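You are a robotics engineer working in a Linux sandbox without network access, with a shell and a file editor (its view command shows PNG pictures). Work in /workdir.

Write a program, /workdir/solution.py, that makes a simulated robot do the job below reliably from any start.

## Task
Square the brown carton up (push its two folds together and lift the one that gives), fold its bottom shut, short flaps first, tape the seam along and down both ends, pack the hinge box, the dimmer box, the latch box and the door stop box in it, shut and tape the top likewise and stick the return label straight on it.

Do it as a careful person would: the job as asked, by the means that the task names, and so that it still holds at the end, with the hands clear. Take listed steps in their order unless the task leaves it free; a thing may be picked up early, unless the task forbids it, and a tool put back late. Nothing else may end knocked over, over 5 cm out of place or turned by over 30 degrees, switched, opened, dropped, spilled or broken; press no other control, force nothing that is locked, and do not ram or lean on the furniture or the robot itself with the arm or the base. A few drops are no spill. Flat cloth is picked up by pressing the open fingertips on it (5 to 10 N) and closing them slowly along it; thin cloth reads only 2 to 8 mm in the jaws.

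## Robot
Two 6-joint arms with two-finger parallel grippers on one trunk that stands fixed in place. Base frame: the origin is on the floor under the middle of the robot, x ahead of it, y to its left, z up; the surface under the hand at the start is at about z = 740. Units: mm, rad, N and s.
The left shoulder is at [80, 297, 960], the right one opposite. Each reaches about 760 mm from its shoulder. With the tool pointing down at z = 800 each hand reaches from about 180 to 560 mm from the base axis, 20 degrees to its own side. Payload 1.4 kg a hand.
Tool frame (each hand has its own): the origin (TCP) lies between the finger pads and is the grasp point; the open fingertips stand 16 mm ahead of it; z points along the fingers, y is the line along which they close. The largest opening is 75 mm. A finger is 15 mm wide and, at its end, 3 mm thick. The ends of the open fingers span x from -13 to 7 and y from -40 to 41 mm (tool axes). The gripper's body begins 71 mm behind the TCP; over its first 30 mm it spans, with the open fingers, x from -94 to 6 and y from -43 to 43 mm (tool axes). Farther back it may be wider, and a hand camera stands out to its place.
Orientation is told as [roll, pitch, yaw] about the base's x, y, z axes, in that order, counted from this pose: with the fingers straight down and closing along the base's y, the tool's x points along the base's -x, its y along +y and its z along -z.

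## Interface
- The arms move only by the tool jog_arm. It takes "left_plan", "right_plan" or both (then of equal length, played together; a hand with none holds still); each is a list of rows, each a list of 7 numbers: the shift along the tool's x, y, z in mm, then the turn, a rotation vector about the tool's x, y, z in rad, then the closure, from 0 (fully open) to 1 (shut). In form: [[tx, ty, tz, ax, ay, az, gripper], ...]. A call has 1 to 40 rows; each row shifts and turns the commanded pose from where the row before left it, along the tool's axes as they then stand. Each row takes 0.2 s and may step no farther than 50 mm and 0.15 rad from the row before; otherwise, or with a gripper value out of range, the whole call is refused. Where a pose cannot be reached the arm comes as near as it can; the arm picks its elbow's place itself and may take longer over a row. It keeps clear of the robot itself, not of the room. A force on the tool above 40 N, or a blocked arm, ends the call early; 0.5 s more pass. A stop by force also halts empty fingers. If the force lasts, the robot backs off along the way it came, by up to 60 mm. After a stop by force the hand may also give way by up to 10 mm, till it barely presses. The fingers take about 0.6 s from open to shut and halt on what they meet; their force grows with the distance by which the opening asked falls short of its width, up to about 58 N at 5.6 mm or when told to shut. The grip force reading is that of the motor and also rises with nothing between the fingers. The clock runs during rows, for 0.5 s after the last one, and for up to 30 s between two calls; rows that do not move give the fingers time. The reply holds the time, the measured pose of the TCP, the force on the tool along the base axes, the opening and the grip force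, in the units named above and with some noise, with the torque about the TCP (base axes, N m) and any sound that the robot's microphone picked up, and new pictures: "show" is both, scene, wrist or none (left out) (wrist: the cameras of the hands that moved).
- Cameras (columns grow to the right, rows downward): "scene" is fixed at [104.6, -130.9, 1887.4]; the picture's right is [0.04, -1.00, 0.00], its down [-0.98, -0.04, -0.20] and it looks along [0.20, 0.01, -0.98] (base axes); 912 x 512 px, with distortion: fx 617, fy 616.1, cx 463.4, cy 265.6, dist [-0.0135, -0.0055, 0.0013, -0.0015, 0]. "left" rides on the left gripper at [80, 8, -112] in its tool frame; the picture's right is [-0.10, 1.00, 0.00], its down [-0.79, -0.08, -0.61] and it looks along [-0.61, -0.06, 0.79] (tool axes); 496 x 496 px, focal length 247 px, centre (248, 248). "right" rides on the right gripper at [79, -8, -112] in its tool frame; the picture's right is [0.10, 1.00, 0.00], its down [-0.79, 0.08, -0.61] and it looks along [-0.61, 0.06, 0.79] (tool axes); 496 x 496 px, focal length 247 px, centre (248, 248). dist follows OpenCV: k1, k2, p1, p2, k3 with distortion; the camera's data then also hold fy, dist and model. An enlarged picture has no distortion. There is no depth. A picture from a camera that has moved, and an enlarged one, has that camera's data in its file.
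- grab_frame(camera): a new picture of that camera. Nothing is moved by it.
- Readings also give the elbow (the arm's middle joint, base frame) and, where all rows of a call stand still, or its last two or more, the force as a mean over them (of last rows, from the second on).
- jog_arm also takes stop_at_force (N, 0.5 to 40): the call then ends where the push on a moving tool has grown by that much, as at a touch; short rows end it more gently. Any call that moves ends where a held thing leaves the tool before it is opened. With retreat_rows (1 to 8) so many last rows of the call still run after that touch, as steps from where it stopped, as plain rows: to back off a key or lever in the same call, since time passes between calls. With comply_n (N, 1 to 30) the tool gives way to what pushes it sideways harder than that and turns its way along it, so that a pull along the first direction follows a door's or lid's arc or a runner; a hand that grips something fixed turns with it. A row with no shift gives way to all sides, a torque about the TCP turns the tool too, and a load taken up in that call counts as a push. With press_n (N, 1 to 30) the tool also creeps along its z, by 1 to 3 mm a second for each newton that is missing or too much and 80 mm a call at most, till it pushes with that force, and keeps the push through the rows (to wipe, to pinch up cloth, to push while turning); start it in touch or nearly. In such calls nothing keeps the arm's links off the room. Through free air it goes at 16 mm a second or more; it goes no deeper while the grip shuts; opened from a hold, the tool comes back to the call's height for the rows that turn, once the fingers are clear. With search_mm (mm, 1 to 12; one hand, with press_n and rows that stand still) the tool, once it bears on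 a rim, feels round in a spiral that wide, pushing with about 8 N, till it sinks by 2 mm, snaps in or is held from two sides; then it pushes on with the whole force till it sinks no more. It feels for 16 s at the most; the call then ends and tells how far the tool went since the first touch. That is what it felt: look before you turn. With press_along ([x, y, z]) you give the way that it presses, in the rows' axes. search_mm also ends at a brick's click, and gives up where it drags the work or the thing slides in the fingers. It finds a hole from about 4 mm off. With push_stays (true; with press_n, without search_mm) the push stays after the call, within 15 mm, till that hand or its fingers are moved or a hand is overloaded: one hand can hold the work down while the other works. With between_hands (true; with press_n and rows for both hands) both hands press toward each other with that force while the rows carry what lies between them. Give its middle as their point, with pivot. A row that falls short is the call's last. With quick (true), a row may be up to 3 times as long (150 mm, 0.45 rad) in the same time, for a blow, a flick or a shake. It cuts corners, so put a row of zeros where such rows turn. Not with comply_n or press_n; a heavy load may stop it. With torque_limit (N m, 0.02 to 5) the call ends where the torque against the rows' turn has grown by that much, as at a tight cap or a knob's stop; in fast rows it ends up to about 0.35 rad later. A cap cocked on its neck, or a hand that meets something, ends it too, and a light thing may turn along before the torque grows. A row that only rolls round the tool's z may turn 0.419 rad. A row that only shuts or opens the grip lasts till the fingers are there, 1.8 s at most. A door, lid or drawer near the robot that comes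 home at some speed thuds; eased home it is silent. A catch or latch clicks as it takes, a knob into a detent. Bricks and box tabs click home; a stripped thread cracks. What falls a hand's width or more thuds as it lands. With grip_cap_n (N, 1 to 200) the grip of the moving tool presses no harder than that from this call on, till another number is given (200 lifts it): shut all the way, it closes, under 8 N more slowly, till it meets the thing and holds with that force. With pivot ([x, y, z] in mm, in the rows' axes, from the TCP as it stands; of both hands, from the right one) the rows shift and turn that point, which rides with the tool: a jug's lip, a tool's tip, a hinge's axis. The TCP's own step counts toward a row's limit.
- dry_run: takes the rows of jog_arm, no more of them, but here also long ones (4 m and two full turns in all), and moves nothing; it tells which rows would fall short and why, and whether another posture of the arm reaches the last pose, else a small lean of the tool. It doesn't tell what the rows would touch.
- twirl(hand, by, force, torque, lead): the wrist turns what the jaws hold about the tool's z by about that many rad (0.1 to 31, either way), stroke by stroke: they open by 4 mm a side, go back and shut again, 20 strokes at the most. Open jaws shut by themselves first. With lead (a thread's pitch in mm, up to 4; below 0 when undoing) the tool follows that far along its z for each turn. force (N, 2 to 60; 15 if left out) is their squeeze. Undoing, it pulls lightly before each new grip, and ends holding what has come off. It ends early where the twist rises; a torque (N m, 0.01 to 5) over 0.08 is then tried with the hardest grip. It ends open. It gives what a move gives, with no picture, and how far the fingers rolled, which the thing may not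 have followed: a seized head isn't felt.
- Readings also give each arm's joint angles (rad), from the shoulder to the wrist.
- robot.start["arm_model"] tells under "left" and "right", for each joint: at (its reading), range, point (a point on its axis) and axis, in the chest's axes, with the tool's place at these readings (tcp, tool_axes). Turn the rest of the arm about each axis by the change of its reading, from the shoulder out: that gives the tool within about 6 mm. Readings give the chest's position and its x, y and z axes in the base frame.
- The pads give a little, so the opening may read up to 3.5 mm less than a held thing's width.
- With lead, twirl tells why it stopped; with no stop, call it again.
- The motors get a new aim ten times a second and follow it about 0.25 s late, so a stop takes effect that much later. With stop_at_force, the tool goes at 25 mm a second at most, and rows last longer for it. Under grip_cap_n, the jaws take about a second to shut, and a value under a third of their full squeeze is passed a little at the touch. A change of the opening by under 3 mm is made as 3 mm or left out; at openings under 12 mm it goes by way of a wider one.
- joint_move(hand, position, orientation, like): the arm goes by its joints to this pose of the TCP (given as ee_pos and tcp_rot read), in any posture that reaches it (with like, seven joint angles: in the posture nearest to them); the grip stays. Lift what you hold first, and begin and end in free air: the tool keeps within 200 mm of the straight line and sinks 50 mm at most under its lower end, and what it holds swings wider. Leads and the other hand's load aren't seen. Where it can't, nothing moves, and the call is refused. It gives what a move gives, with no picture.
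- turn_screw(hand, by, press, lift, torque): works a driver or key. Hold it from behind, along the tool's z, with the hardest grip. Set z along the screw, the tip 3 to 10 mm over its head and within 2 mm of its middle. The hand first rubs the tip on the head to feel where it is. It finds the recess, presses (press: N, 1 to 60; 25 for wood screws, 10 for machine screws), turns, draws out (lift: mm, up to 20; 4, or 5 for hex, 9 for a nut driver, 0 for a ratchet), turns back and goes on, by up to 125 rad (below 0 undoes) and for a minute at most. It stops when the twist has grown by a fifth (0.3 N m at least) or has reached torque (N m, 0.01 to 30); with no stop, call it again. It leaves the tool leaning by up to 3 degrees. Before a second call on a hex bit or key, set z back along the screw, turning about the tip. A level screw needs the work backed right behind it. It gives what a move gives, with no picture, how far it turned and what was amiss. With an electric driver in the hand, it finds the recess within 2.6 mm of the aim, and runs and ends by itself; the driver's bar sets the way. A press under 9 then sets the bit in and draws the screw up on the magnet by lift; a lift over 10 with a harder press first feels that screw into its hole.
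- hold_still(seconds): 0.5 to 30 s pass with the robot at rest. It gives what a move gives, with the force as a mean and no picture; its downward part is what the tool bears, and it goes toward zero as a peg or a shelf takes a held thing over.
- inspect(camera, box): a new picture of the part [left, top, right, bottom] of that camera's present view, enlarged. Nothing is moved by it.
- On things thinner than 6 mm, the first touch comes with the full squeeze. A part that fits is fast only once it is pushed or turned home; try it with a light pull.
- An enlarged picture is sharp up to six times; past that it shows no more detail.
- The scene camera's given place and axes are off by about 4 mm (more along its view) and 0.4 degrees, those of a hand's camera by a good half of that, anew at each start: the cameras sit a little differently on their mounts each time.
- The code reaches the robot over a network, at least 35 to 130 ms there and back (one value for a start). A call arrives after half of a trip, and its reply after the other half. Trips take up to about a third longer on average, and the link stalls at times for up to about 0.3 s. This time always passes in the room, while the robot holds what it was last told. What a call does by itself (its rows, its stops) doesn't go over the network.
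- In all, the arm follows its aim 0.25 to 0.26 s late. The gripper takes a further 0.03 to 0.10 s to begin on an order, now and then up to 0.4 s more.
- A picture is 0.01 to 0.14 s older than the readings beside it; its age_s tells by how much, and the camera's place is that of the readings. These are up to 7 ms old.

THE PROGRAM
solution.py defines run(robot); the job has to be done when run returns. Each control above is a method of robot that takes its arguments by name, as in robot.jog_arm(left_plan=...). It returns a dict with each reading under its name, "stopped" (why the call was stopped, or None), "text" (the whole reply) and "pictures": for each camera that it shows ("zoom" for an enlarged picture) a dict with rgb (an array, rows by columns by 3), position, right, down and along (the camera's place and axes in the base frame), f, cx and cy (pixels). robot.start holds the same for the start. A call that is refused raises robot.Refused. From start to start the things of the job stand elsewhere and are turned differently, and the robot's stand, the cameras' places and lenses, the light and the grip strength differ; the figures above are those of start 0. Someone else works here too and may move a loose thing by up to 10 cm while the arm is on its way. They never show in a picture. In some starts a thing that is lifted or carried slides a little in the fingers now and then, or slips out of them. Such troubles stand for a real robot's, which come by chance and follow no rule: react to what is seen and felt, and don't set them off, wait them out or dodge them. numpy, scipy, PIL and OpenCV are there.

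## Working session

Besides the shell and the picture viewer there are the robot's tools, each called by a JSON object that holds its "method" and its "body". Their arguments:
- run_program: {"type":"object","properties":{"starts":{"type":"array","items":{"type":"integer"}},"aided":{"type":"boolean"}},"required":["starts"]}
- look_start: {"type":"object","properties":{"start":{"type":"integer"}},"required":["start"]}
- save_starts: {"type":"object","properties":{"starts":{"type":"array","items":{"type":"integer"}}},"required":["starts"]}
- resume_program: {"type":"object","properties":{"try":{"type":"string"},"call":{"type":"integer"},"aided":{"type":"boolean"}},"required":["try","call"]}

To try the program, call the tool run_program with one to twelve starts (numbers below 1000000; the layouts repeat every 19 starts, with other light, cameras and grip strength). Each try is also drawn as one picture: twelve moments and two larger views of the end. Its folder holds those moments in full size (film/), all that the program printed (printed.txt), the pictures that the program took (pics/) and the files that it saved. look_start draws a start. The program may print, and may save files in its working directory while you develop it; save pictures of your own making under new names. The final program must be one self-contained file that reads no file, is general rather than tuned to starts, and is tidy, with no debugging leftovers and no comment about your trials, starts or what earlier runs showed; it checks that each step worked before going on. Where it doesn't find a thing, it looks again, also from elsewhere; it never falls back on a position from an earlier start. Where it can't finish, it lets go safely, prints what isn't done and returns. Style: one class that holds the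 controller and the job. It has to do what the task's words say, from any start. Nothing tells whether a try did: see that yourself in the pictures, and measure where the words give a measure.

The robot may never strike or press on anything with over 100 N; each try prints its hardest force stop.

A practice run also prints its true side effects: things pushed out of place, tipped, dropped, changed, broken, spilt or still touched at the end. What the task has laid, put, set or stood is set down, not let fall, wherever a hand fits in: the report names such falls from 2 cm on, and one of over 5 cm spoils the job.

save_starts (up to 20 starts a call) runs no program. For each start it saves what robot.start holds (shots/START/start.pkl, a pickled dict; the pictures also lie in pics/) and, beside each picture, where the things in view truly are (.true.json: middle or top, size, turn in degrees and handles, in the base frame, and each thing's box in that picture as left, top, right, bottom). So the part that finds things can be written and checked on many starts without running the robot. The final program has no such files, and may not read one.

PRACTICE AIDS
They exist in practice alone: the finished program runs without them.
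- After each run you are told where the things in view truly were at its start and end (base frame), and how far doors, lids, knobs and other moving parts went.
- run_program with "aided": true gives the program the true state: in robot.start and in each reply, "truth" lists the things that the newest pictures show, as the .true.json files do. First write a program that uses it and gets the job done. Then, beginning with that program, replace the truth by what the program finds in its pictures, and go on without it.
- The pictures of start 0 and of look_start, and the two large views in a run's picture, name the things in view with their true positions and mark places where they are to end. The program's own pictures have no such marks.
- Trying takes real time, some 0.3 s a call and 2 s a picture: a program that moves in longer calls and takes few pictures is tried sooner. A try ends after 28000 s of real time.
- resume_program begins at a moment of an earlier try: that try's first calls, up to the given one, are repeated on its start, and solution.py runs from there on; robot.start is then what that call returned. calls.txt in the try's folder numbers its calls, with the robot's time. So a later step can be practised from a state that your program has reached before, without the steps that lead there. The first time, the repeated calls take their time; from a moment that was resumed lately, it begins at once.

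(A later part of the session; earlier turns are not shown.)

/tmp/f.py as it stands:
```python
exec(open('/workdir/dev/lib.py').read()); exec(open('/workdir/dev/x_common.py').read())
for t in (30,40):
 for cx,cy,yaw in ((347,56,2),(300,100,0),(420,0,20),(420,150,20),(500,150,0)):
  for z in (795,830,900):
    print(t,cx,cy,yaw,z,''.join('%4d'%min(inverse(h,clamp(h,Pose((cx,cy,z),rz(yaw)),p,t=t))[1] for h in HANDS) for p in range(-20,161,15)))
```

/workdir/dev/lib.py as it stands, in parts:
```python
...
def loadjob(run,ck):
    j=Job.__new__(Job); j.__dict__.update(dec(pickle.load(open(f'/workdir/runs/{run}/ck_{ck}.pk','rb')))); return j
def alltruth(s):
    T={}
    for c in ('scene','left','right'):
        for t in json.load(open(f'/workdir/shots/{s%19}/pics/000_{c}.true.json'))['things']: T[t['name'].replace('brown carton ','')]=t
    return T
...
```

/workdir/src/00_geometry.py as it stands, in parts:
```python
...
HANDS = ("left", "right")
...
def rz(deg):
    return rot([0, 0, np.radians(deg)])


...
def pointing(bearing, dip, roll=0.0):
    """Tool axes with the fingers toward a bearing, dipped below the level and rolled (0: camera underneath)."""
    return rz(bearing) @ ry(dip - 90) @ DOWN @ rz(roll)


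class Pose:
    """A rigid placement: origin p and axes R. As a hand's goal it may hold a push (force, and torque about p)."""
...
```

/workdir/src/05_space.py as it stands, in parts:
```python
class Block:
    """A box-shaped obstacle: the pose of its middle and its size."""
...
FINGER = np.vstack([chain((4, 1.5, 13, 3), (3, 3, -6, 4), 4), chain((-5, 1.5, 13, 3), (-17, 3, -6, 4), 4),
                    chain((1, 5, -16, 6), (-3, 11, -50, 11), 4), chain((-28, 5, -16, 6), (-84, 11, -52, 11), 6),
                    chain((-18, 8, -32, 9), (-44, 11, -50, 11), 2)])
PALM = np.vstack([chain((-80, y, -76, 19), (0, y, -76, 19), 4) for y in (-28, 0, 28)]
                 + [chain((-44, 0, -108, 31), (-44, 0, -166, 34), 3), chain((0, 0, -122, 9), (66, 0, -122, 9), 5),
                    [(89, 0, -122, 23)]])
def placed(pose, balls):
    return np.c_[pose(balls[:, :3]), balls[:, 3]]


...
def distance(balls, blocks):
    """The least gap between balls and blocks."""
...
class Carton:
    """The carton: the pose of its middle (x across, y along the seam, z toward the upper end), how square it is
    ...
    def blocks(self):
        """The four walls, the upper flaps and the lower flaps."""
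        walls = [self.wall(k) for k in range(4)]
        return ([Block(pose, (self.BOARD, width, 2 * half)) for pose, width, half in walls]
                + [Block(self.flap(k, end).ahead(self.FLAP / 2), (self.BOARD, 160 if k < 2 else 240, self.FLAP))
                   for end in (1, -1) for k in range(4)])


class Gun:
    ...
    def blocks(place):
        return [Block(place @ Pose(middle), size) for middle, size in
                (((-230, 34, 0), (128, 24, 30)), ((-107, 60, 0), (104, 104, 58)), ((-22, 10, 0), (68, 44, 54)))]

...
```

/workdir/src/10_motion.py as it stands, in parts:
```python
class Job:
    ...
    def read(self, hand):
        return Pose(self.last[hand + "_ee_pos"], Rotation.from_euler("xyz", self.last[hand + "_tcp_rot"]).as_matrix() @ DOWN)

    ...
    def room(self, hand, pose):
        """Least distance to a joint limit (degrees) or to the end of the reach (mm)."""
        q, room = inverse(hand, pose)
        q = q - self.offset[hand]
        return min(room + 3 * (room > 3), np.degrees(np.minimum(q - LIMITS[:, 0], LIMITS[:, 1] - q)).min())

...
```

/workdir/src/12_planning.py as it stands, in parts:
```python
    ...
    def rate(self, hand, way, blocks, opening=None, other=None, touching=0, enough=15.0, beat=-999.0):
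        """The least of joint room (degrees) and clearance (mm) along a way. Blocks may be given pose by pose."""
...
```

View /tmp/m.png

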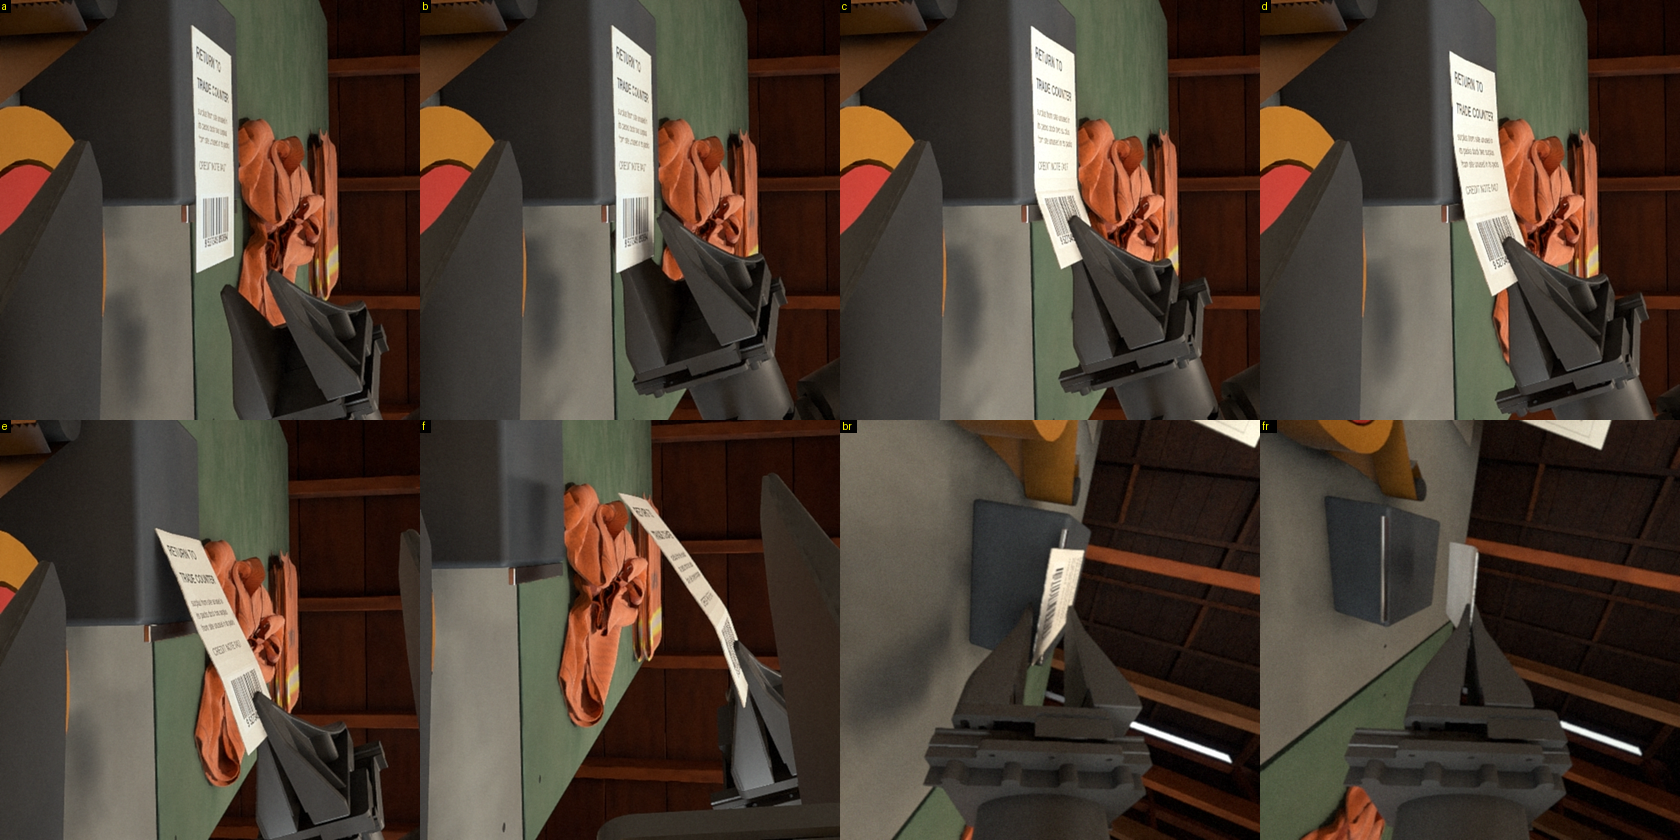

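```bash
cd /workdir && grep -l "rx(-28)" dev/e*.py; for f in e5 e6 e7 e8 e10 e11; do echo "--- $f"; cat dev/$f.py | cut -c1-260; done
```

```text
--- e5
def flat_frame(T):
    ins=T['inside']; C=rz(ins['yaw']+90); return Pose(vec(*ins['top'][:2],740)+C@vec(44.5,0,0),C)
def tip(P,R): return Pose(P,R).ahead(-16)
def front_frame(T):
    c=T['brown carton']; return Pose(vec(*c['centre'][:2],740),rz(c['yaw']+90))
def run(robot):
    s=Dev(robot); s.look('scene')
    l=s.at('left'); a=s.at('right')
    s.move(left=Pose(l.p+(0,0,-3),l.R),right=Pose(a.p+(0,2,-3),a.R),rest=1)
    s.move(left=Pose(l.p+(0,-90,-3),l.R),right=Pose(a.p+(0,-88,-3),a.R),speed=60,rest=1); s.ang(); l=s.at('left')
    s.move(left=[Pose(l.p+(0,20,0),l.R),Pose(l.p+(0,150,120),l.R),Pose(l.p+(0,300,200),DOWN)],speed=120,rest=2); s.rep('lefto'); s.ang()
    F=front_frame(s.T()); cr=vec(7,3,16); a=s.at('right'); P('corner',F.inv()(a(cr)))
    RR=s.aim('right').R
    def top(th,f,out=0,dy=0):
        C=vec(0,-120-170*cos(th)+dy,7+170*sin(th)+out)
        return Pose(F(C)-RR@cr,RR).pushing(vec(0,0,-f),F(C))
    s.go('right',[top(t,1.5,-2) for t in (108,115,120,125,130,135,140,145,150,152)],speed=60,rest=3); s.rep('150',['right']); s.look('scene'); s.ang()
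    s.snap('a150',at=F(0,0,80))
    s.go('right',[top(t,0,0) for t in range(145,89,-5)]+[top(90,0,30,-20)],speed=60,rest=5); s.rep('rel',['right']); s.look('scene'); s.ang()
    s.snap('a',at=F(0,0,80))
    s.check('sq')
--- e6
def flat_frame(T):
    ins=T['inside']; C=rz(ins['yaw']+90); return Pose(vec(*ins['top'][:2],740)+C@vec(44.5,0,0),C)
def tip(P,R): return Pose(P,R).ahead(-16)
def front_frame(T):
    c=T['brown carton']; return Pose(vec(*c['centre'][:2],740),rz(c['yaw']+90))
def gun_frame(T):
    g=T['red tape gun']; return Pose(g['centre'],rz(g['yaw']))@Pose((141,-52,0))
UP=np.column_stack([(0,0,-1),(0,-1,0),(-1,0,0)]).astype(float)
def lookat(s,h,cam,at,up=(0,0,1)):
    z=unit(vec(at)-vec(cam)); R=axes(z,y=-vec(up)); return Pose(cam,R)@s.mount[h].inv()
def gunR(psi,phi):
    d=vec(cos(psi),sin(psi),0); z=vec(0,0,1)
    u=-z*cos(phi)-d*sin(phi); v=-d*cos(phi)+z*sin(phi)
    return np.column_stack([u,v,np.cross(u,v)])
def run(robot):
    s=Dev(robot); s.look('scene')
    def stroke(tag,A,psi,phi,f,L):
        d=rz(psi)[:,0]
        def gp(t,dz=0,f=0):
            p=A+d*t+(0,0,dz); return (Pose(p,gunR(psi,phi))@s.hold).pushing(vec(0,0,-f),p)
        def rep(tag):
            G=s.at('right')@s.hold.inv(); P(tag,'roller',rz(-psi)@(G.p-A),'F',rz(-psi)@s.force('right'),'phi',np.degrees(np.arcsin(G.R[2,1])),'cant',np.degrees(np.arcsin(G.R[2,2])),[l for l in s.last['text'].split('\n') if 'sound' in l or 'hear' in l])
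        s.go('right',gp(0,50),joints=True)
        s.go('right',[gp(0,-1),gp(0,-1,f)],speed=50,rest=6); rep(tag)
        s.go('right',[gp(L,-1,f)],speed=40,rest=1); rep(tag)
        s.go('right',[gp(L,-1,0),gp(L,50)],speed=60,rest=1); rep(tag); s.snap(tag,at=A,r=150)
    A=vec(385,-125,765.5)
    s.go('right',Pose(s.at('right').p+(0,0,50),s.at('right').R))
    stroke('a',A,100,0,15,80); stroke('b',A,100,45,12,60); stroke('c',A+(-12,70,0),100,20,12,-70); stroke('d',A,100,-25,12,70)
    s.go('left',[Pose(s.at('left').p+(0,0,50),s.at('left').R),Pose((300,450,950),DOWN)],joints=True)
    stroke('e',vec(345,158,763),190,25,12,80)
--- e7
def flat_frame(T):
    ins=T['inside']; C=rz(ins['yaw']+90); return Pose(vec(*ins['top'][:2],740)+C@vec(44.5,0,0),C)
def tip(P,R): return Pose(P,R).ahead(-16)
def front_frame(T):
    c=T['brown carton']; return Pose(vec(*c['centre'][:2],740),rz(c['yaw']+90))
def gun_frame(T):
    g=T['red tape gun']; return Pose(g['centre'],rz(g['yaw']))@Pose((141,-52,0))
UP=np.column_stack([(0,0,-1),(0,-1,0),(-1,0,0)]).astype(float)
def lookat(s,h,cam,at,up=(0,0,1)):
    z=unit(vec(at)-vec(cam)); R=axes(z,y=-vec(up)); return Pose(cam,R)@s.mount[h].inv()
def gunR(psi,phi):
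    d=vec(cos(psi),sin(psi),0); z=vec(0,0,1)
    u=-z*cos(phi)-d*sin(phi); v=-d*cos(phi)+z*sin(phi)
    return np.column_stack([u,v,np.cross(u,v)])
def run(robot):
    s=Dev(robot); s.look('scene')
    RL=rz(-70)@ry(-50)@DOWN; c=vec(7,0,16); Lp=vec(310,130,752)
    d=rz(100)[:,0]; A=vec(385,-135,765.5)
    def gp(t,phi,dz=0,f=0,pull=0):
        p=A+d*t+(0,0,dz); return (Pose(p,gunR(100,phi))@s.hold).pushing(vec(0,0,-f)+d*pull,p)
    def rep(tag):
        G=s.at('right')@s.hold.inv(); P(tag,'roller',rz(-100)@(G.p-A),'F',rz(-100)@s.force('right'),'phi',np.degrees(np.arcsin(G.R[2,1])),'cant',np.degrees(np.arcsin(G.R[2,2])),s.last.get('sound'))
        s.snap(tag,at=A+d*80,r=120); s.snap(tag+'l','left',at=A+d*60,r=90)
    s.go('right',[gp(130,20,-1,0),gp(150,20,30)],speed=50,rest=3)
    s.go('left',[Pose(Lp-RL@c+(0,0,40),RL),Pose((400,170,850),rz(-95)@ry(-55)@DOWN)],rest=2); rep('lift')
    s.go('right',[gp(120,20,110)],speed=50,rest=3); rep('lift2')
    s.go('right',[gp(-60,0,110)],speed=80,rest=3); rep('lift3')
--- e8
def flat_frame(T):
    ins=T['inside']; C=rz(ins['yaw']+90); return Pose(vec(*ins['top'][:2],740)+C@vec(44.5,0,0),C)
def tip(P,R): return Pose(P,R).ahead(-16)
def front_frame(T):
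    c=T['brown carton']; return Pose(vec(*c['centre'][:2],740),rz(c['yaw']+90))
def gun_frame(T):
    g=T['red tape gun']; return Pose(g['centre'],rz(g['yaw']))@Pose((141,-52,0))
UP=np.column_stack([(0,0,-1),(0,-1,0),(-1,0,0)]).astype(float)
def lookat(s,h,cam,at,up=(0,0,1)):
    z=unit(vec(at)-vec(cam)); R=axes(z,y=-vec(up)); return Pose(cam,R)@s.mount[h].inv()
def gunR(psi,phi):
    d=vec(cos(psi),sin(psi),0); z=vec(0,0,1)
    u=-z*cos(phi)-d*sin(phi); v=-d*cos(phi)+z*sin(phi)
    return np.column_stack([u,v,np.cross(u,v)])
def clamp(h,K,pitch,gap=0,f=0,t=30):
    s=SIDE[h]; e=vec(cos(pitch),0,-sin(pitch)); n=vec(0,-s,0)
    R=axes(n*cos(t)+e*sin(t),x=n); c=-n*(123.4+gap)
    return (K@Pose(c-R@vec(7,0,16),R)).pushing(K.R@n*f,K(c))
def true_things(s):
    T=s.T()
    for n,t in T.items():
        if n.endswith('box') or n in('red tape gun',): s.things[n]=[Block(Pose(t['centre'],rz(t['yaw'])),t['size'])]
    if 'return label' in T:
        t=T['return label']; s.things['feeder']=[Block(Pose(t['centre'],rz(t['yaw']+90))@Pose((15,0,-37)),(145,120,76))]
    s.things['card']=[Block(Pose((675,42,873),ry(25)),(10,420,300))]
def true_carton(T):
    g=lambda n:vec(T[n]['centre'])
    return Carton(front_frame(T)@Pose((0,-87*cos(T['left wall']['now']),1.75+87*sin(T['left wall']['now'])),ry(-90)),T['left wall']['now'])
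import itertools
def run(robot):
    s=Dev(robot); s.look('scene'); s.look('left'); true_things(s); s.look('scene'); true_things(s); T=s.T(); T.setdefault('left wall',T['right wall']); s.carton=c=true_carton(T); F=front_frame(T)
    h='left'; edge=F.inv()(c.flap(2)(0,0,70)); P('#',edge); L=np.hypot(256,174)
    def pose(y,head,flip,p0,tilt,back=0):
        a=34.2+tilt; x=0 if a<90 else -L*cos(a); pitch=np.interp(tilt,[0,p0,60,90],[p0,p0,55,65])
        R=F.R@ry(pitch)@rz(head)@axes((1,0,0),y=(0,0,flip)); return Pose(F(edge[0]+x+np.interp(tilt,[0,56],[0,25]),edge[1]+y,1.75+L*sin(a)),R).ahead(-5-back)
    make=lambda *o:[pose(*o,0,40)]+[pose(*o,t) for t in (0,20,40,56,75,90)]
    o=(0,-10,1,27); g=lambda *a:pose(*o,*a)
    def rep(t): s.rep(t,[h]); s.snap(t,at=F(0,0,130),r=300); s.ang()
    s.travel('right',Pose((330,-280,1000),rz(60)@ry(-30)@DOWN))
    s.travel(h,g(0,45),34); s.go(h,g(0),speed=60,rest=1); s.snap('pre',h); s.jaws(h,0); rep('shut')
    s.go(h,[g(t) for t in (10,20,30)],speed=80,rest=1); rep('t30')
    s.go(h,[g(t) for t in (40,50,56)],speed=80,rest=1); rep('t56')
    s.go(h,[g(t) for t in (60,65,70,75)],speed=80,rest=1); rep('t75'); s.jaws(h,14)
    s.go(h,[g(t) for t in (80,85,90)],speed=80,rest=1); rep('t90'); s.jaws(h,40); s.go(h,g(90,60)); rep('off')
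    s.check('stand')
--- e10
def run(robot):
    s=Dev(robot); s.look('scene'); true_things(s); c=s.carton
    s.verbose=1
    s.take_ends(Pose((400,20,876))); s.note('held')
    s.tuck('left',0,False); s.check('t0')
    s.tuck('right',1,False); s.check('t1')
    s.let_go('left',62,rise=110); s.let_go('right',62,rise=110); s.note('rel'); s.check('rel')
--- e11
def run(robot):
    s=Dev(robot); s.look('scene'); c=s.carton; s.verbose=1
    if not MOCK: standing(s); c.square=90; P(c.pose.p,c.pose.yaw())
    s.fold_sides(); s.snap('shut',at=c.pose.p); s.check('shut')
```

```bash
cd /workdir && for f in e2 e3 e4; do echo "--- $f"; sed -n '/^def run/,$p' dev/$f.py | cut -c1-240; done; ls runs/015_start8 | head -20; cat runs/015_start8/printed.txt | cut -c1-170; cat runs/019_start8/printed.txt | cut -c1-170 | head -40;  cat runs/020_start8/printed.txt | cut -c1-170
```

```text
--- e2
def run(robot):
    s=Base(robot); T=truth_of(robot.start)
    c=A(T['brown carton']['centre']); c[2]=740; C=Rz(T['brown carton']['yaw']+90)
    W=lambda x,y,z:c+C@A(x,y,z)
    RL=C@Rx(-30)@Ry(-15)@R0; RR=C@Rx(35)@Ry(-15)@R0
    tip=lambda P,R:(P-R@A(0,0,16),R,1)
    s.go(left=tip(W(0,140,150),RL),right=tip(W(0,-310,180),RR))
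    s.go(left=tip(W(0,140,20),RL),right=tip(W(0,-310,20),RR),rest=2); s.rep('above')
    for h,y,R in (('left',140,RL),('right',-310,RR)):
        s.go(**{h:tip(W(0,y,-15),R)},v=3,kw=dict(stop_at_force=5)); s.rep('touch',[h])
    zl=(s.pose('left')[0]+s.pose('left')[1]@A(0,0,16))[2]-740
    zr=(s.pose('right')[0]+s.pose('right')[1]@A(0,0,16))[2]-740
    print('z',zl,zr)
    s.snap('scene','a0');s.snap('right','r0');s.snap('left','l0')
    s.go(left=tip(W(0,125,zl),RL),right=tip(W(0,-291,zr),RR),v=4,rest=2); s.rep('in')
    s.snap('right','r1');s.snap('left','l1')
    for a0,a1 in ((0,15),(15,45),(45,90),(90,115)):
        s.go(right=[tip(W(0,-120-171*np.cos(a),zr+171*np.sin(a)),RR) for a in np.radians(np.arange(a0+3,a1+1,3))],v=15,rest=2); s.rep('a%d'%a1)
        s.truth=truth_of(s.last); s.ang()
        s.snap('scene','a%d'%a1); s.ang()
    s.go(right=[tip(W(0,-120-171*np.cos(a),zr+171*np.sin(a)),RR) for a in np.radians(np.arange(112,88,-3))]+[tip(W(0,-290,200),RR)],v=15,rest=5); s.rep('off')
    s.snap('scene','b'); s.ang()
--- e3
def run(robot):
    s=Base(robot); rng=np.random.default_rng(1)
    park={'left':(A(250,480,980),Rz(20)@R0,1),'right':(A(250,-480,980),Rz(-20)@R0,1)}
    s.go(**park)
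    s.snap('scene','s0'); pic=s.snap('scene','s1',boxat(robot.start['pictures']['scene'],A(520,100,760),130))
    for h in H:
        sg=SIDE[h]; k=0
        while k<20:
            p=A(rng.uniform(220,520),rng.uniform(-200,350),rng.uniform(860,1050))
            R=Rz(rng.uniform(-70,70))@Rx(rng.uniform(-35,35))@Ry(rng.uniform(-55,15))@R0
            cam=p+R@A(80,0,-112); al=R@unit(A(-.45,0,.89))
            if ik(h,p,R)[1]<8 or al[2]>-.3 or cam[2]<880: continue
            if al@unit(A(560,130,760)-cam)<.93: continue
            p0,R1=s.cmd[h]; d=logr(R1.T@R)
            if min(ik(h,p0+(p-p0)*t,R1@rv(d*t))[1] for t in np.linspace(0.1,1,10))<2: continue
            s.go(v=45,w=.14,rest=1,**{h:(p,R,1)}); s.snap(h,'%s%02d'%(h[0],k)); k+=1
        s.go(v=45,w=.14,**{h:park[h]})
--- e4
def run(robot):
    s=Dev(robot); t=time.time(); s.scene0=s.look('scene')
    c=s.calibrate
    def cal(v):
        t=time.time(); r=c(v); print('cal',r,round(time.time()-t)); return r
    s.calibrate=cal
    s.survey(); del s.calibrate
    s.scene0=s.place_view(s.scene0)
    for h in HANDS: print(h,np.degrees(s.offset[h]),s.lens_error[h].p)
    print(s.lens_error['scene'].p,np.degrees(log(s.lens_error['scene'].R)))
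    s.check('cal')
a.png
calls.txt
ck_open.pk
film.png
k.txt
l.png
log.txt
printed.txt
r.png
solution.py
t025.pk
t028.pk
t037.pk
t038.pk
t039.pk
v025.pk
v025.png
v028.pk
v028.png
v037.pk
0 0 [  0.4 116.3  -1.8] [  -0.2 -284.4    4.6] 2.0 0
8 0 [ -0.2 114.1  -1.6] [   0.5 -281.7    5.3] 2.0 0
8 10 [ -0.2 114.1  -1.6] [  -0.3 -281.5   13.9] 2.0 1
8 25 [ -0.2 114.1  -1.6] [  -1.2 -280.8   28.1] 2.0 3
12 25 [ -0.6 113.3  -1.4] [  -2.  -280.    28.5] 2.0 3
16 25 [ -0.7 112.2  -1.3] [  -1.5 -277.8   29.6] 10.1 0
CK open call 39 t=40
lefto | l [330. 528. 958.] e[-1.5  0.7  1. ] F[-1.  1.  1.] w0.0 | r [346.  16. 921.] e[-8.4 22.6 -2.8] F[-1. -2.  0.] w0.0
    Bbf=0 Btf=0 Bw=72 fbf=0 ftf=0 ltf=0 lw=107 rbf=0 rtf=0 rw=107 [338.0, 87.0, 742.0] -86.0 0
corner [  2.2 -61.5 166.6]
130 | r [340.  67. 892.] e[-0.3 -0.4  1.5] F[ 1. -1.  1.] w0.0
    Bbf=0 Btf=0 Bw=51 fbf=0 ftf=0 lbf=0 lw=128 rbf=0 rtf=0 rw=128 [338.0, 88.0, 742.0] -86.0 0
rel | r [348. -61. 960.] e[-1.   0.8 -2.6] F[ 0.  1. -0.] w0.0
    Bbf=0 Btf=0 Bw=112 fbf=0 ftf=0 lw=68 rbf=0 rtf=0 rw=68 [338.0, 89.0, 742.0] -86.0 0
CK sq call 56 t=70
    Bbf=0 Btf=0 Bw=73 lbf=0 ltf=0 lw=106 rbf=0 rtf=0 rw=106 [338.0, 4.0, 742.0] -87.0 0
lefto | l [331. 442. 952.] e[-1.6  0.4  0.8] F[-2.  0. -0.] w0.0 | r [349. -70. 920.] e[2.9 1.7 2.2] F[-0. -0.  1.] w0.0
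    Bbf=0 Btf=0 Bw=73 fbf=0 ftf=0 lw=106 rbf=0 rtf=0 rw=106 [338.0, 4.0, 742.0] -87.0 0
corner [  6.1 -64.9 165.8]
150 | r [351.  32. 862.] e[12.4  7.8 22.1] F[-2. -4.  8.] w0.0
    Bbf=0 Btf=0 Bw=45 fbf=0 ftf=0 lw=135 rbf=0 rtf=0 rw=135 [349.0, 54.0, 742.0] -88.0 0
rel | r [ 346. -145.  959.] e[-1.4  1.  -2.3] F[-0.  0. -0.] w0.0
    Bbf=0 Btf=0 Bw=95 fbf=0 lw=84 rbf=0 rtf=0 rw=84 [347.0, 56.0, 742.0] -88.0 0
CK sq call 59 t=75
```

```bash
cd /workdir && for r in 015 018; do sed -n '/^def run/,$p' runs/${r}_start8/solution.py | cut -c1-220; done; cat runs/018_start8/printed.txt | cut -c1-150; python3 - <<'EOF'
import json,glob
for s in range(19):
    for c in ('scene','left','right'):
        for t in json.load(open(f'/workdir/shots/{s}/pics/000_{c}.true.json'))['things']:
            if t['name']=='leaflet': print(s,t)
import pickle
for f in glob.glob('/workdir/runs/058_start8/t*.pk')[-30:]:
    for t in pickle.load(open(f,'rb')) or []:
        if t['name'] in('leaflet','label feeder'): x=globals().setdefault('seen',{}); x[t['name']]=t
print(seen)
EOF
```

```text
def run(robot):
    s=Dev(robot); s.look('scene'); F=flat_frame(s.T())
    RL=F.R@rx(-28)@ry(-25)@DOWN; RR=F.R@rx(20)@ry(-35)@DOWN
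    cl=vec(7,-3,16); cr=vec(7,3,16)
    hl=lambda y,z:Pose(F(0,y,z)-RL@cl,RL); hr=lambda y,z:Pose(F(0,y,z)-RR@cr,RR)
    s.move(left=hl(135,100),right=hr(-300,100),joints=True)
    s.move(left=hl(130,5),right=hr(-298,5),speed=80)
    for zl,zr in ((-1.6,4),(-.5,5),(-1.6,6.5)):
        s.look('scene'); F=flat_frame(s.T())
        d=s.settle(left=hl(126,zl),right=hr(-296,zr))
        for f,up in ((0,0),(8,0),(8,10),(8,25),(12,25),(16,25),(22,25),(0,-1)):
            if up<0: f=6;up=0
            s.move(left=(hl(116,zl)+d['left']).pushing(F.R@vec(0,-f,-.5*(f>0)),F(0,121,zl)),right=(hr(-284,zr+up)+d['right']).pushing(F.R@vec(0,f,-f*up/405),F(0,-290,zr+up)),rest=2,speed=20)
            a=s.T()['right wall']['now']; l=F.inv()(s.at('left')(cl)); r=F.inv()(s.at('right')(cr))
            P(f,up,l,r,a,s.T()['brown carton']['tilt'])
            if a>6 or l[1]-r[1]<380: break
        if a>6: break
        s.move(left=hl(127,zl+4),right=hr(-297,zr+4))
    s.snap('a',at=F(0,-50,80)); s.snap('r','right'); s.snap('l','left')
    s.check('open')
def run(robot):
    s=Dev(robot); s.look('scene')
    a=s.at('right'); l=s.at('left')
    s.move(left=[Pose(l.p+(0,20,0),l.R),Pose(l.p+(0,150,120),l.R)],speed=60,rest=2); s.rep('lefto'); s.ang()
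    r=s.aim('right')
    for k in (.25,.5,.75,1):
        s.go('right',r.toward(Pose(a.p+(0,-40,10),a.R),k),speed=30,rest=3); s.rep('k',['right']); s.look('scene'); s.ang()
    for d in (60,80,100,120,150,190):
        s.go('right',Pose(a.p+(0,-d,10),a.R),speed=30,rest=3); s.rep('d',['right']); s.look('scene'); s.ang()
    s.robot.hold_still(seconds=10); s.snap('b',at=(340,50,820)); s.ang('10s')
    s.check('sq')
lefto | l [331. 376. 878.] e[-0.9 -1.6  1.2] F[-0. -2. -1.] w0.0 | r [347.  16. 921.] e[-8.2 22.7 -3. ] F[-2. -2.  0.] w0.0
    Bbf=0 Btf=0 Bw=72 fbf=0 lbf=0 ltf=0 lw=107 rbf=0 rtf=0 rw=107 [338.0, 87.0, 742.0] -86.0 0
k | r [348.   9. 923.] e[-4.9 19.7 -2.7] F[2. 3. 0.] w0.0
    Bbf=0 Btf=0 Bw=75 fbf=0 lbf=0 ltf=0 lw=104 rbf=0 rtf=0 rw=104 [337.0, 89.0, 742.0] -86.0 0
k | r [348.  -2. 926.] e[-3.  13.4 -2. ] F[1. 2. 1.] w0.0
    Bbf=0 Btf=0 Bw=79 fbf=0 lbf=0 ltf=0 lw=100 rbf=0 rtf=0 rw=100 [337.0, 90.0, 742.0] -86.0 0
k | r [348. -14. 927.] e[-1.   5.9 -1.9] F[2. 2. 0.] w0.0
    Bbf=0 Btf=0 Bw=84 ftf=0 lbf=0 ltf=0 lw=96 rbf=0 rtf=0 rw=96 [337.0, 92.0, 742.0] -86.0 0
k | r [347. -25. 929.] e[ 0.3 -0.5 -2.1] F[2. 0. 0.] w0.0
    Bbf=0 Btf=0 Bw=88 ftf=0 lbf=0 ltf=0 lw=91 rbf=0 rtf=0 rw=91 [336.0, 96.0, 742.0] -86.0 0
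d | r [346. -44. 929.] e[-0.2  0.3 -1.6] F[ 1.  2. -0.] w0.0
    Bbf=0 Btf=0 Bw=131 fbf=0 lbf=0 ltf=0 lw=49 rbf=0 rw=49 [336.0, 96.0, 742.0] -86.0 0
d | r [347. -64. 931.] e[ 0.3  0.3 -0.4] F[1. 1. 0.] w0.0
    Bbf=0 Btf=0 Bw=131 lbf=0 ltf=0 lw=49 rbf=0 rw=49 [336.0, 96.0, 742.0] -86.0 0
d | r [347. -83. 929.] e[ 0.5  0.8 -2.3] F[-0.  1.  1.] w0.0
    Bbf=0 Btf=0 Bw=131 lbf=0 ltf=0 lw=49 rbf=0 rw=49 [336.0, 96.0, 742.0] -86.0 0
d | r [ 347. -102.  930.] e[ 0.7  2.5 -0.9] F[ 1.  2. -0.] w0.0
    Bbf=0 Btf=0 Bw=131 lbf=0 ltf=0 lw=49 rbf=0 rw=49 [336.0, 96.0, 742.0] -86.0 0
d | r [ 347. -134.  929.] e[ 0.9  0.4 -1.7] F[2. 1. 0.] w0.0
    Bbf=0 Btf=0 Bw=131 lbf=0 ltf=0 lw=49 rbf=0 rw=49 [336.0, 96.0, 742.0] -86.0 0
d | r [ 348. -173.  930.] e[ 1.7  1.1 -1. ] F[2. 2. 1.] w0.0
    Bbf=0 Btf=0 Bw=131 lbf=0 ltf=0 lw=49 rbf=0 rw=49 [336.0, 96.0, 742.0] -86.0 0
   10s Bbf=0 Btf=0 Bw=131 lbf=0 ltf=0 lw=49 rbf=0 rw=49 [336.0, 96.0, 742.0] -86.0 0
CK sq call 73 t=79
18 {'name': 'leaflet', 'centre': [475.0, -476.0, 873.0], 'size': [420.0, 193.0, 265.0], 'yaw': -133.0, 'tilt': 0, 'foot_top_z': [740.0, 1005.0], 'box': [233, 27, 496, 261]}
18 {'name': 'leaflet', 'centre': [475.0, -476.0, 873.0], 'size': [420.0, 193.0, 265.0], 'yaw': -133.0, 'tilt': 0, 'foot_top_z': [740.0, 1005.0]}
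18 {'name': 'leaflet', 'centre': [475.0, -476.0, 873.0], 'size': [420.0, 193.0, 265.0], 'yaw': -133.0, 'tilt': 0, 'foot_top_z': [740.0, 1005.0], 'box': [0, 84, 267, 488]}
{'label feeder': {'name': 'label feeder', 'centre': [490.0, -403.0, 777.0], 'size': [120.0, 118.0, 75.0], 'yaw': -89.0, 'tilt': 0, 'foot_top_z': [740.0, 815.0]}, 'leaflet': {'name': 'leaflet', 'centre': [708.0, 42.0, 873.0], 'size': [420.0, 193.0, 265.0], 'yaw': -89.0, 'tilt': 0, 'foot_top_z': [740.0, 1005.0]}}
```

```bash
cd /workdir && for r in 016 017; do sed -n '/^def run/,$p' runs/${r}_start8/solution.py | cut -c1-220;  cat runs/${r}_start8/printed.txt | cut -c1-150; done; head -3 runs/020_start8/calls.txt; ls runs | grep -v start8
```

```text
def run(robot):
    s=Dev(robot); s.look('scene'); F=flat_frame(s.T())
    cl=vec(7,-3,16); cr=vec(7,3,16)
    def pl(th):
        sh=.8*170*(1-cos(min(th,90))); RL=F.R@rx(-28-np.interp(th,[50,90],[0,17]))@ry(-25)@DOWN; RR=F.R@rx(20)@ry(-35+np.interp(th,[20,90],[0,15]))@DOWN
        A=vec(0,120-sh,1); C=vec(0,-120-sh-170*cos(th),1+170*sin(th)); d=unit(A-C); f=np.interp(th,[10,20,90],[12,7,5])
        return Pose(F(A+(0,-2,-2.5))-RL@cl,RL).pushing(F.R@vec(0,-f*d[1],-.5),F(A)),Pose(F(C+2*d)-RR@cr,RR).pushing(F.R@(f*d),F(C))
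    for a0,a1 in ((10,20),(20,45),(45,70),(70,90)):
        w=[pl(a) for a in np.arange(a0+5,a1+1,5)]
        s.move(left=[x[0] for x in w],right=[x[1] for x in w],speed=50,rest=2); s.rep('a%d'%a1); s.ang()
    s.snap('a90',at=F(0,-100,80)); s.snap('r90','right')
    s.check('a90')
    RR=s.aim('right').R; yb=-120-136
    def top(th,f,out=0):
        C=vec(0,yb-170*cos(th),1+170*sin(th)); al=np.interp(th,[90,130,170],[22,15,0]); d=vec(0,sin(al),-cos(al))
        return Pose(F(C+(0,0,out))-RR@cr,RR).pushing(F.R@(f*d),F(C))
    s.move(right=top(95,11),rest=2); s.rep('steep'); s.ang()
    s.move(left=[Pose(s.at('left').p+(0,60,10),s.at('left').R),Pose(s.at('left').p+(0,250,200),DOWN)]); s.rep('lefto'); s.ang()
    for a in (110,130,150,160):
        s.go('right',[top(t,np.interp(t,[95,130],[11,6])) for t in np.arange(100 if a==110 else a-15,a+1,5)],speed=50,rest=2); s.rep('a%d'%a); s.ang()
    s.check('a160'); s.snap('a160',at=F(0,-100,80))
    s.go('right',[top(t,np.interp(t,[100,160],[0,4])) for t in np.arange(155,99,-5)]+[top(90,0,30)],speed=50,rest=2); s.ang('rel')
    s.robot.hold_still(seconds=10); s.snap('b',at=F(0,-100,80)); s.ang('10s')
    s.check('sq')
a20 | l [348. 239. 752.] e[-1.5 -0.1 -0.1] F[ 1.  6. -1.] w0.0 | r [ 349. -172.  812.] e[-3.7  4.  -2. ] F[ 1. -5. -1.] w0.0
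    Bbf=0 Bw=170 ftf=0 lbf=0 ltf=0 lw=9 rbf=0 rw=9 [350.0, 113.0, 750.0] -89.0 4
a45 | l [351. 227. 753.] e[ 2.  19.5  0.3] F[-4. 17. 10.] w0.0 | r [ 350. -169.  871.] e[-4.2 -1.2 -4.9] F[-1. -6.  0.] w0.0
    Bw=171 fbf=0 ftf=0 lbf=0 ltf=0 lw=8 rbf=0 rw=8 [352.0, 105.0, 768.0] -90.0 13
  [43] STOP stopped in row 3 (left hand): the force on the tool passed its limit at 40 N (the readings
a70 | l [354. 227. 752.] e[0. 0. 0.] F[0. 1. 1.] w0.0 | r [ 350. -173.  883.] e[0. 0. 0.] F[-1.  1.  1.] w0.0
    Bw=178 fbf=0 ftf=0 lbf=0 ltf=0 lw=2 rbf=0 rw=2 [353.0, 98.0, 742.0] -90.0 0
a90 | l [348. 112. 752.] e[-3.3 -3.7  3. ] F[-0.  6.  3.] w0.0 | r [ 351. -130.  925.] e[-6.5 14.7 -0.4] F[-2. -0. -1.] w0.0
    Bbf=0 Btf=0 Bw=178 fbf=0 ftf=0 lbf=0 ltf=0 lw=2 rw=2 [322.0, -17.0, 742.0] -95.0 0
CK a90 call 46 t=50
steep | l [348. 112. 752.] e[-3.3 -3.7  3. ] F[-1.  6.  2.] w0.0 | r [ 335. -130.  904.] e[-21.8   1.2 -21.7] F[-0. -1. -0.] w0.0
    Bbf=0 Btf=0 Bw=178 fbf=0 ftf=0 lbf=0 ltf=0 lw=2 [322.0, -17.0, 742.0] -95.0 0
lefto | l [346. 359. 948.] e[-1.8 -2.4 -4.1] F[-6. -2. -3.] w0.0 | r [ 335. -130.  904.] e[-21.8   1.2 -21.7] F[-1. -1. -0.] w0.0
    Bbf=0 Btf=0 Bw=178 fbf=0 ftf=0 lbf=0 ltf=0 lw=2 [322.0, -17.0, 742.0] -95.0 0
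a110 | l [347. 359. 948.] e[-1.1 -2.4 -4.1] F[-2. -1. -1.] w0.0 | r [337. -90. 897.] e[-18.8  -2.1 -19.4] F[ 1. -0. -2.] w0.0
    Bbf=0 Btf=0 Bw=178 fbf=0 ftf=0 lbf=0 ltf=0 lw=2 [322.0, -17.0, 742.0] -95.0 0
a130 | l [347. 359. 948.] e[-1.1 -2.3 -4.1] F[-2. -0. -1.] w0.0 | r [340. -40. 873.] e[-14.9  -3.6 -14. ] F[-1. -1.  0.] w0.0
    Bbf=0 Btf=0 Bw=178 fbf=0 ftf=0 lbf=0 ltf=0 lw=2 [322.0, -17.0, 742.0] -95.0 0
a150 | l [347. 359. 948.] e[-1.1 -2.3 -4.1] F[-2. -1. -1.] w0.0 | r [340.  -7. 828.] e[-15.   -8.5 -13.4] F[ 0. -2.  0.] w0.0
    Bbf=0 Btf=0 Bw=178 fbf=0 ftf=0 lbf=0 ltf=0 lw=2 [322.0, -17.0, 742.0] -95.0 0
a160 | l [347. 359. 948.] e[-1.1 -2.3 -4.1] F[-2. -1. -1.] w0.0 | r [338.   2. 800.] e[-16.4 -11.6 -14.9] F[0. 0. 0.] w0.0
    Bbf=0 Btf=0 Bw=178 fbf=0 ftf=0 lbf=0 ltf=0 lw=2 [322.0, -17.0, 742.0] -95.0 0
CK a160 call 52 t=66
   rel Bbf=0 Btf=0 Bw=178 fbf=0 ftf=0 lbf=0 ltf=0 lw=2 [322.0, -17.0, 742.0] -95.0 0
   10s Bbf=0 Btf=0 Bw=178 fbf=0 ftf=0 lbf=0 ltf=0 lw=2 [322.0, -17.0, 742.0] -95.0 0
CK sq call 56 t=73
def run(robot):
    s=Dev(robot); s.look('scene'); F=flat_frame(s.T())
    cl=vec(7,-3,16); cr=vec(7,3,16)
    def pl(th):
        RL=F.R@rx(-28-np.interp(th,[50,90],[0,17]))@ry(-25)@DOWN; RR=F.R@rx(20)@ry(-35+np.interp(th,[20,90],[0,15]))@DOWN
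        A=vec(0,120,1); C=vec(0,-120-170*cos(th),1+170*sin(th)); d=unit(A-C); f=np.interp(th,[10,30,70,90],[16,14,12,10])
        return Pose(F(A+(0,-4,-2.5))-RL@cl,RL).pushing(F.R@vec(0,-f*d[1],0),F(A)),Pose(F(C+4*d)-RR@cr,RR).pushing(F.R@(f*d),F(C))
    for a0,a1 in ((10,20),(20,30),(30,45),(45,60),(60,75),(75,90)):
        w=[pl(a) for a in np.arange(a0+5,a1+1,5)]
        ok=s.move(left=[x[0] for x in w],right=[x[1] for x in w],speed=50,rest=3); s.rep('a%d'%a1); s.ang()
        if not ok or abs(s.T()['left wall']['now']-a1)>25: break
    s.snap('a90',at=F(0,-100,80)); s.snap('r90','right'); s.snap('l90','left')
    s.check('a90')
a20 | l [348. 242. 753.] e[-1.2 -3.2  0.3] F[ 0. 12. -2.] w0.0 | r [ 355. -159.  818.] e[2.3 6.7 4. ] F[  1. -12.   1.] w0.0
    Bbf=0 Btf=0 Bw=158 fbf=0 ftf=0 lbf=0 ltf=0 lw=21 [352.0, 117.0, 742.0] -89.0 0
a30 | l [347. 242. 753.] e[-2.  -3.1  0.4] F[-2. 12.  0.] w0.0 | r [ 361. -144.  848.] e[7.4 9.6 8.2] F[ -0. -13.   4.] w0.0
    Bbf=0 Btf=0 Bw=146 fbf=0 ftf=0 lbf=0 ltf=0 lw=33 [353.0, 117.0, 742.0] -88.0 0
a45 | l [344. 240. 752.] e[-4.8 -5.5 -0.1] F[ 0. 10. -0.] w0.0 | r [366. -96. 899.] e[11.8 30.6 24. ] F[-0. -6.  6.] w0.0
    Bbf=0 Btf=0 Bw=120 fbf=0 ftf=0 lbf=0 ltf=0 lw=59 [353.0, 113.0, 742.0] -86.0 0
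a60 | l [332. 222. 758.] e[-17.2 -24.8   6. ] F[-1.  2. -1.] w0.0 | r [360. -53. 924.] e[ 5.5 38.8 21.8] F[-1. -3.  3.] w0.0
    Bbf=0 Btf=0 Bw=95 fbf=0 ftf=0 lbf=0 ltf=0 lw=84 [344.0, 91.0, 746.0] -84.0 2
a75 | l [328. 222. 759.] e[-20.7 -25.5   8.4] F[-0.  0. -0.] w0.0 | r [349. -19. 926.] e[-5.4 31.6  7.9] F[-1. -3.  0.] w0.0
    Bbf=0 Btf=0 Bw=83 fbf=0 ftf=0 lbf=0 ltf=0 lw=96 [338.0, 85.0, 742.0] -85.0 0
a90 | l [332. 228. 757.] e[-16.8 -21.5   8.4] F[-0. -0.  1.] w0.0 | r [346.  16. 921.] e[-8.6 22.6 -3. ] F[-2. -4.  0.] w0.0
    Bbf=0 Btf=0 Bw=72 fbf=0 ftf=0 lbf=0 ltf=0 lw=107 [338.0, 87.0, 742.0] -86.0 0
CK a90 call 49 t=54
1 0.1 s grab_frame
2 1.4 s jog_arm
3 4.9 s jog_arm
002_start6
003_start6
004_start6
005_start6
006_start18
006_start2
```

```bash
cd /workdir && cat > /tmp/q6.py <<'EOF'
exec(open('/workdir/dev/lib.py').read())
j=loadjob('050_start8','start'); j.offset={h:np.zeros(6) for h in HANDS}; j.things={}; j.held['right']=None
C=Pose((450,-10,792),rz(20)); j.carton=Carton(C,90,[0]*4,[90]*4); B=j.blocks(); B=B[:3]+j.carton.blocks()[:8]
for tilt in range(-45,31,5):
    R=C.R@pointing(-90,90+tilt)
    r=[(y,j.rate('left',[Pose(C(31,y,-45+22+u),R) for u in (0,40,80,120,160)],B,60,enough=30)) for y in range(-100,81,5)]
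    ok=[y for y,x in r if x>4]; print(tilt,ok[:1],ok[-1:],round(max(x for y,x in r)),'top',[round(j.room('left',Pose(C(31,y,-45+22+195),R))) for y in ok[:1]+ok[-1:]])
j.carton=None
for s in range(19):
    T=alltruth(s); o=''
    for n in ('hinge box','dimmer box','latch box','door stop box'):
        t=T[n]; oth=j.blocks()[1:]+[Block(Pose(u['centre'],rz(u['yaw'])),u['size']) for m,u in T.items() if m.endswith('box') and m!=n]
        ok=[tl for tl in range(-65,31,5) if any(j.rate('left',[Pose((*t['centre'][:2],762+u),pointing(t['yaw']+f,90+tl)) for u in (0,60)],oth,66)>2 for f in (0,180))]
        o+=' %s'%(((ok[0],ok[-1]) if ok else None),)
    print(s,o)
EOF
python3 /tmp/q6.py
```

```text
-45 [] [] -3 top []
-40 [] [] -2 top []
-35 [] [] -1 top []
-30 [] [] -1 top []
-25 [] [] -2 top []
-20 [] [] -5 top []
-15 [] [] -7 top []
-10 [] [] -10 top []
-5 [] [] -13 top []
0 [] [] -15 top []
5 [] [] -17 top []
10 [] [] -21 top []
15 [] [] -33 top []
20 [] [] -45 top []
25 [] [] -57 top []
30 [] [] -67 top []
0  None (-65, 30) (-35, -15) (-65, 15)
1  (-55, 30) (-65, 30) None (-65, 30)
2  (-65, 30) (-65, 10) (-65, -45) (-40, -15)
3  (-65, 15) (-40, -20) (-60, 20) (-65, -35)
4  (-55, 30) (-65, 20) None (-65, -30)
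5  (-65, 30) None None None
6  (-60, 30) (-65, 30) None (-65, -40)
7  (-65, 30) (-65, 30) (-60, 30) (-65, -60)
8  (-65, 30) (-40, -5) (-40, 30) (-40, -5)
9  (-55, 25) (-65, -40) (-65, 30) None
10  (-45, 30) (-35, -30) (-55, 10) (-65, 25)
11  (-65, 30) (-65, 30) (-65, 5) (-40, -30)
12  (-45, 30) (-65, 30) (-35, 15) None
13  (-50, 30) (-40, -30) (-65, 15) None
14  (-65, 30) (-60, 20) (-65, 30) (-40, -5)
15  (-65, 30) (-65, 30) (-50, 30) None
16  (-45, 30) (-55, 30) (-60, 30) (-65, 30)
17  (-50, 30) (-40, 30) (-45, -10) None
18  (-55, 30) None (-65, 15) None
```

```bash
cd /workdir && cat > /tmp/q7.py <<'EOF'
exec(open('/workdir/dev/lib.py').read())
j=loadjob('050_start8','start'); j.offset={h:np.zeros(6) for h in HANDS}; j.things={}; j.held['right']=None
for cx,cy,yaw in ((450,-10,20),(420,60,20),(480,80,20)):
  C=Pose((cx,cy,792),rz(yaw)); j.carton=Carton(C,90,[0]*4,[90]*4); B=j.carton.blocks()[:8]
  for tilt in range(-45,26,10):
    R=C.R@pointing(-90,90+tilt)
    hand=np.vstack([FINGER+(0,28,0,0),(FINGER+(0,28,0,0))*(1,-1,1,1),PALM])
    r=[(y,min(distance(placed(Pose(C(28,y,-45+22+u),R),hand),B) for u in (0,40,80,120,160))) for y in range(-100,81,5)]
    ok=[y for y,x in r if x>4]; print(cx,tilt,ok[:1],ok[-1:],round(max(x for y,x in r)),'room',[[round(j.room('left',Pose(C(28,y,-45+22+u),R))) for u in (0,100,195)] for y in ok[:1]+ok[-1:]])
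EOF
python3 /tmp/q7.py
```

```text
450 -45 [-80] [-60] 7 room [[60, 64, 31], [63, 63, 45]]
450 -35 [-65] [-55] 7 room [[57, 39, 1], [60, 47, 12]]
450 -25 [-50] [-40] 7 room [[34, 15, -24], [42, 22, -17]]
450 -15 [-35] [-25] 7 room [[11, -12, -47], [19, -4, -40]]
450 -5 [-20] [-10] 7 room [[-16, -35, -68], [-7, -26, -60]]
450 5 [-10] [10] 7 room [[-42, -59, -90], [-25, -42, -74]]
450 15 [5] [35] 7 room [[-63, -77, -105], [-37, -51, -80]]
450 25 [30] [60] 7 room [[-73, -83, -107], [-47, -57, -83]]
420 -45 [-80] [-60] 7 room [[61, 61, 54], [60, 60, 55]]
420 -35 [-65] [-55] 7 room [[67, 58, 38], [67, 59, 39]]
420 -25 [-50] [-40] 7 room [[62, 44, 23], [63, 45, 24]]
420 -15 [-35] [-25] 7 room [[48, 31, 6], [50, 32, 9]]
420 -5 [-20] [-10] 7 room [[35, 17, -12], [37, 19, -13]]
420 5 [-10] [10] 7 room [[20, 0, -29], [26, 8, -19]]
420 15 [5] [35] 7 room [[3, -15, -42], [16, -2, -25]]
420 25 [30] [60] 7 room [[-11, -21, -44], [6, -11, -32]]
480 -45 [-80] [-60] 7 room [[58, 58, 43], [57, 57, 45]]
480 -35 [-65] [-55] 7 room [[62, 48, 18], [64, 49, 24]]
480 -25 [-50] [-40] 7 room [[51, 32, -7], [52, 34, -1]]
480 -15 [-35] [-25] 7 room [[32, 11, -28], [39, 18, -21]]
480 -5 [-20] [-10] 7 room [[12, -11, -46], [19, -4, -39]]
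480 5 [-10] [10] 7 room [[-15, -32, -65], [1, -17, -51]]
480 15 [5] [35] 7 room [[-33, -48, -77], [-10, -25, -55]]
480 25 [30] [60] 7 room [[-42, -53, -79], [-19, -30, -57]]
```

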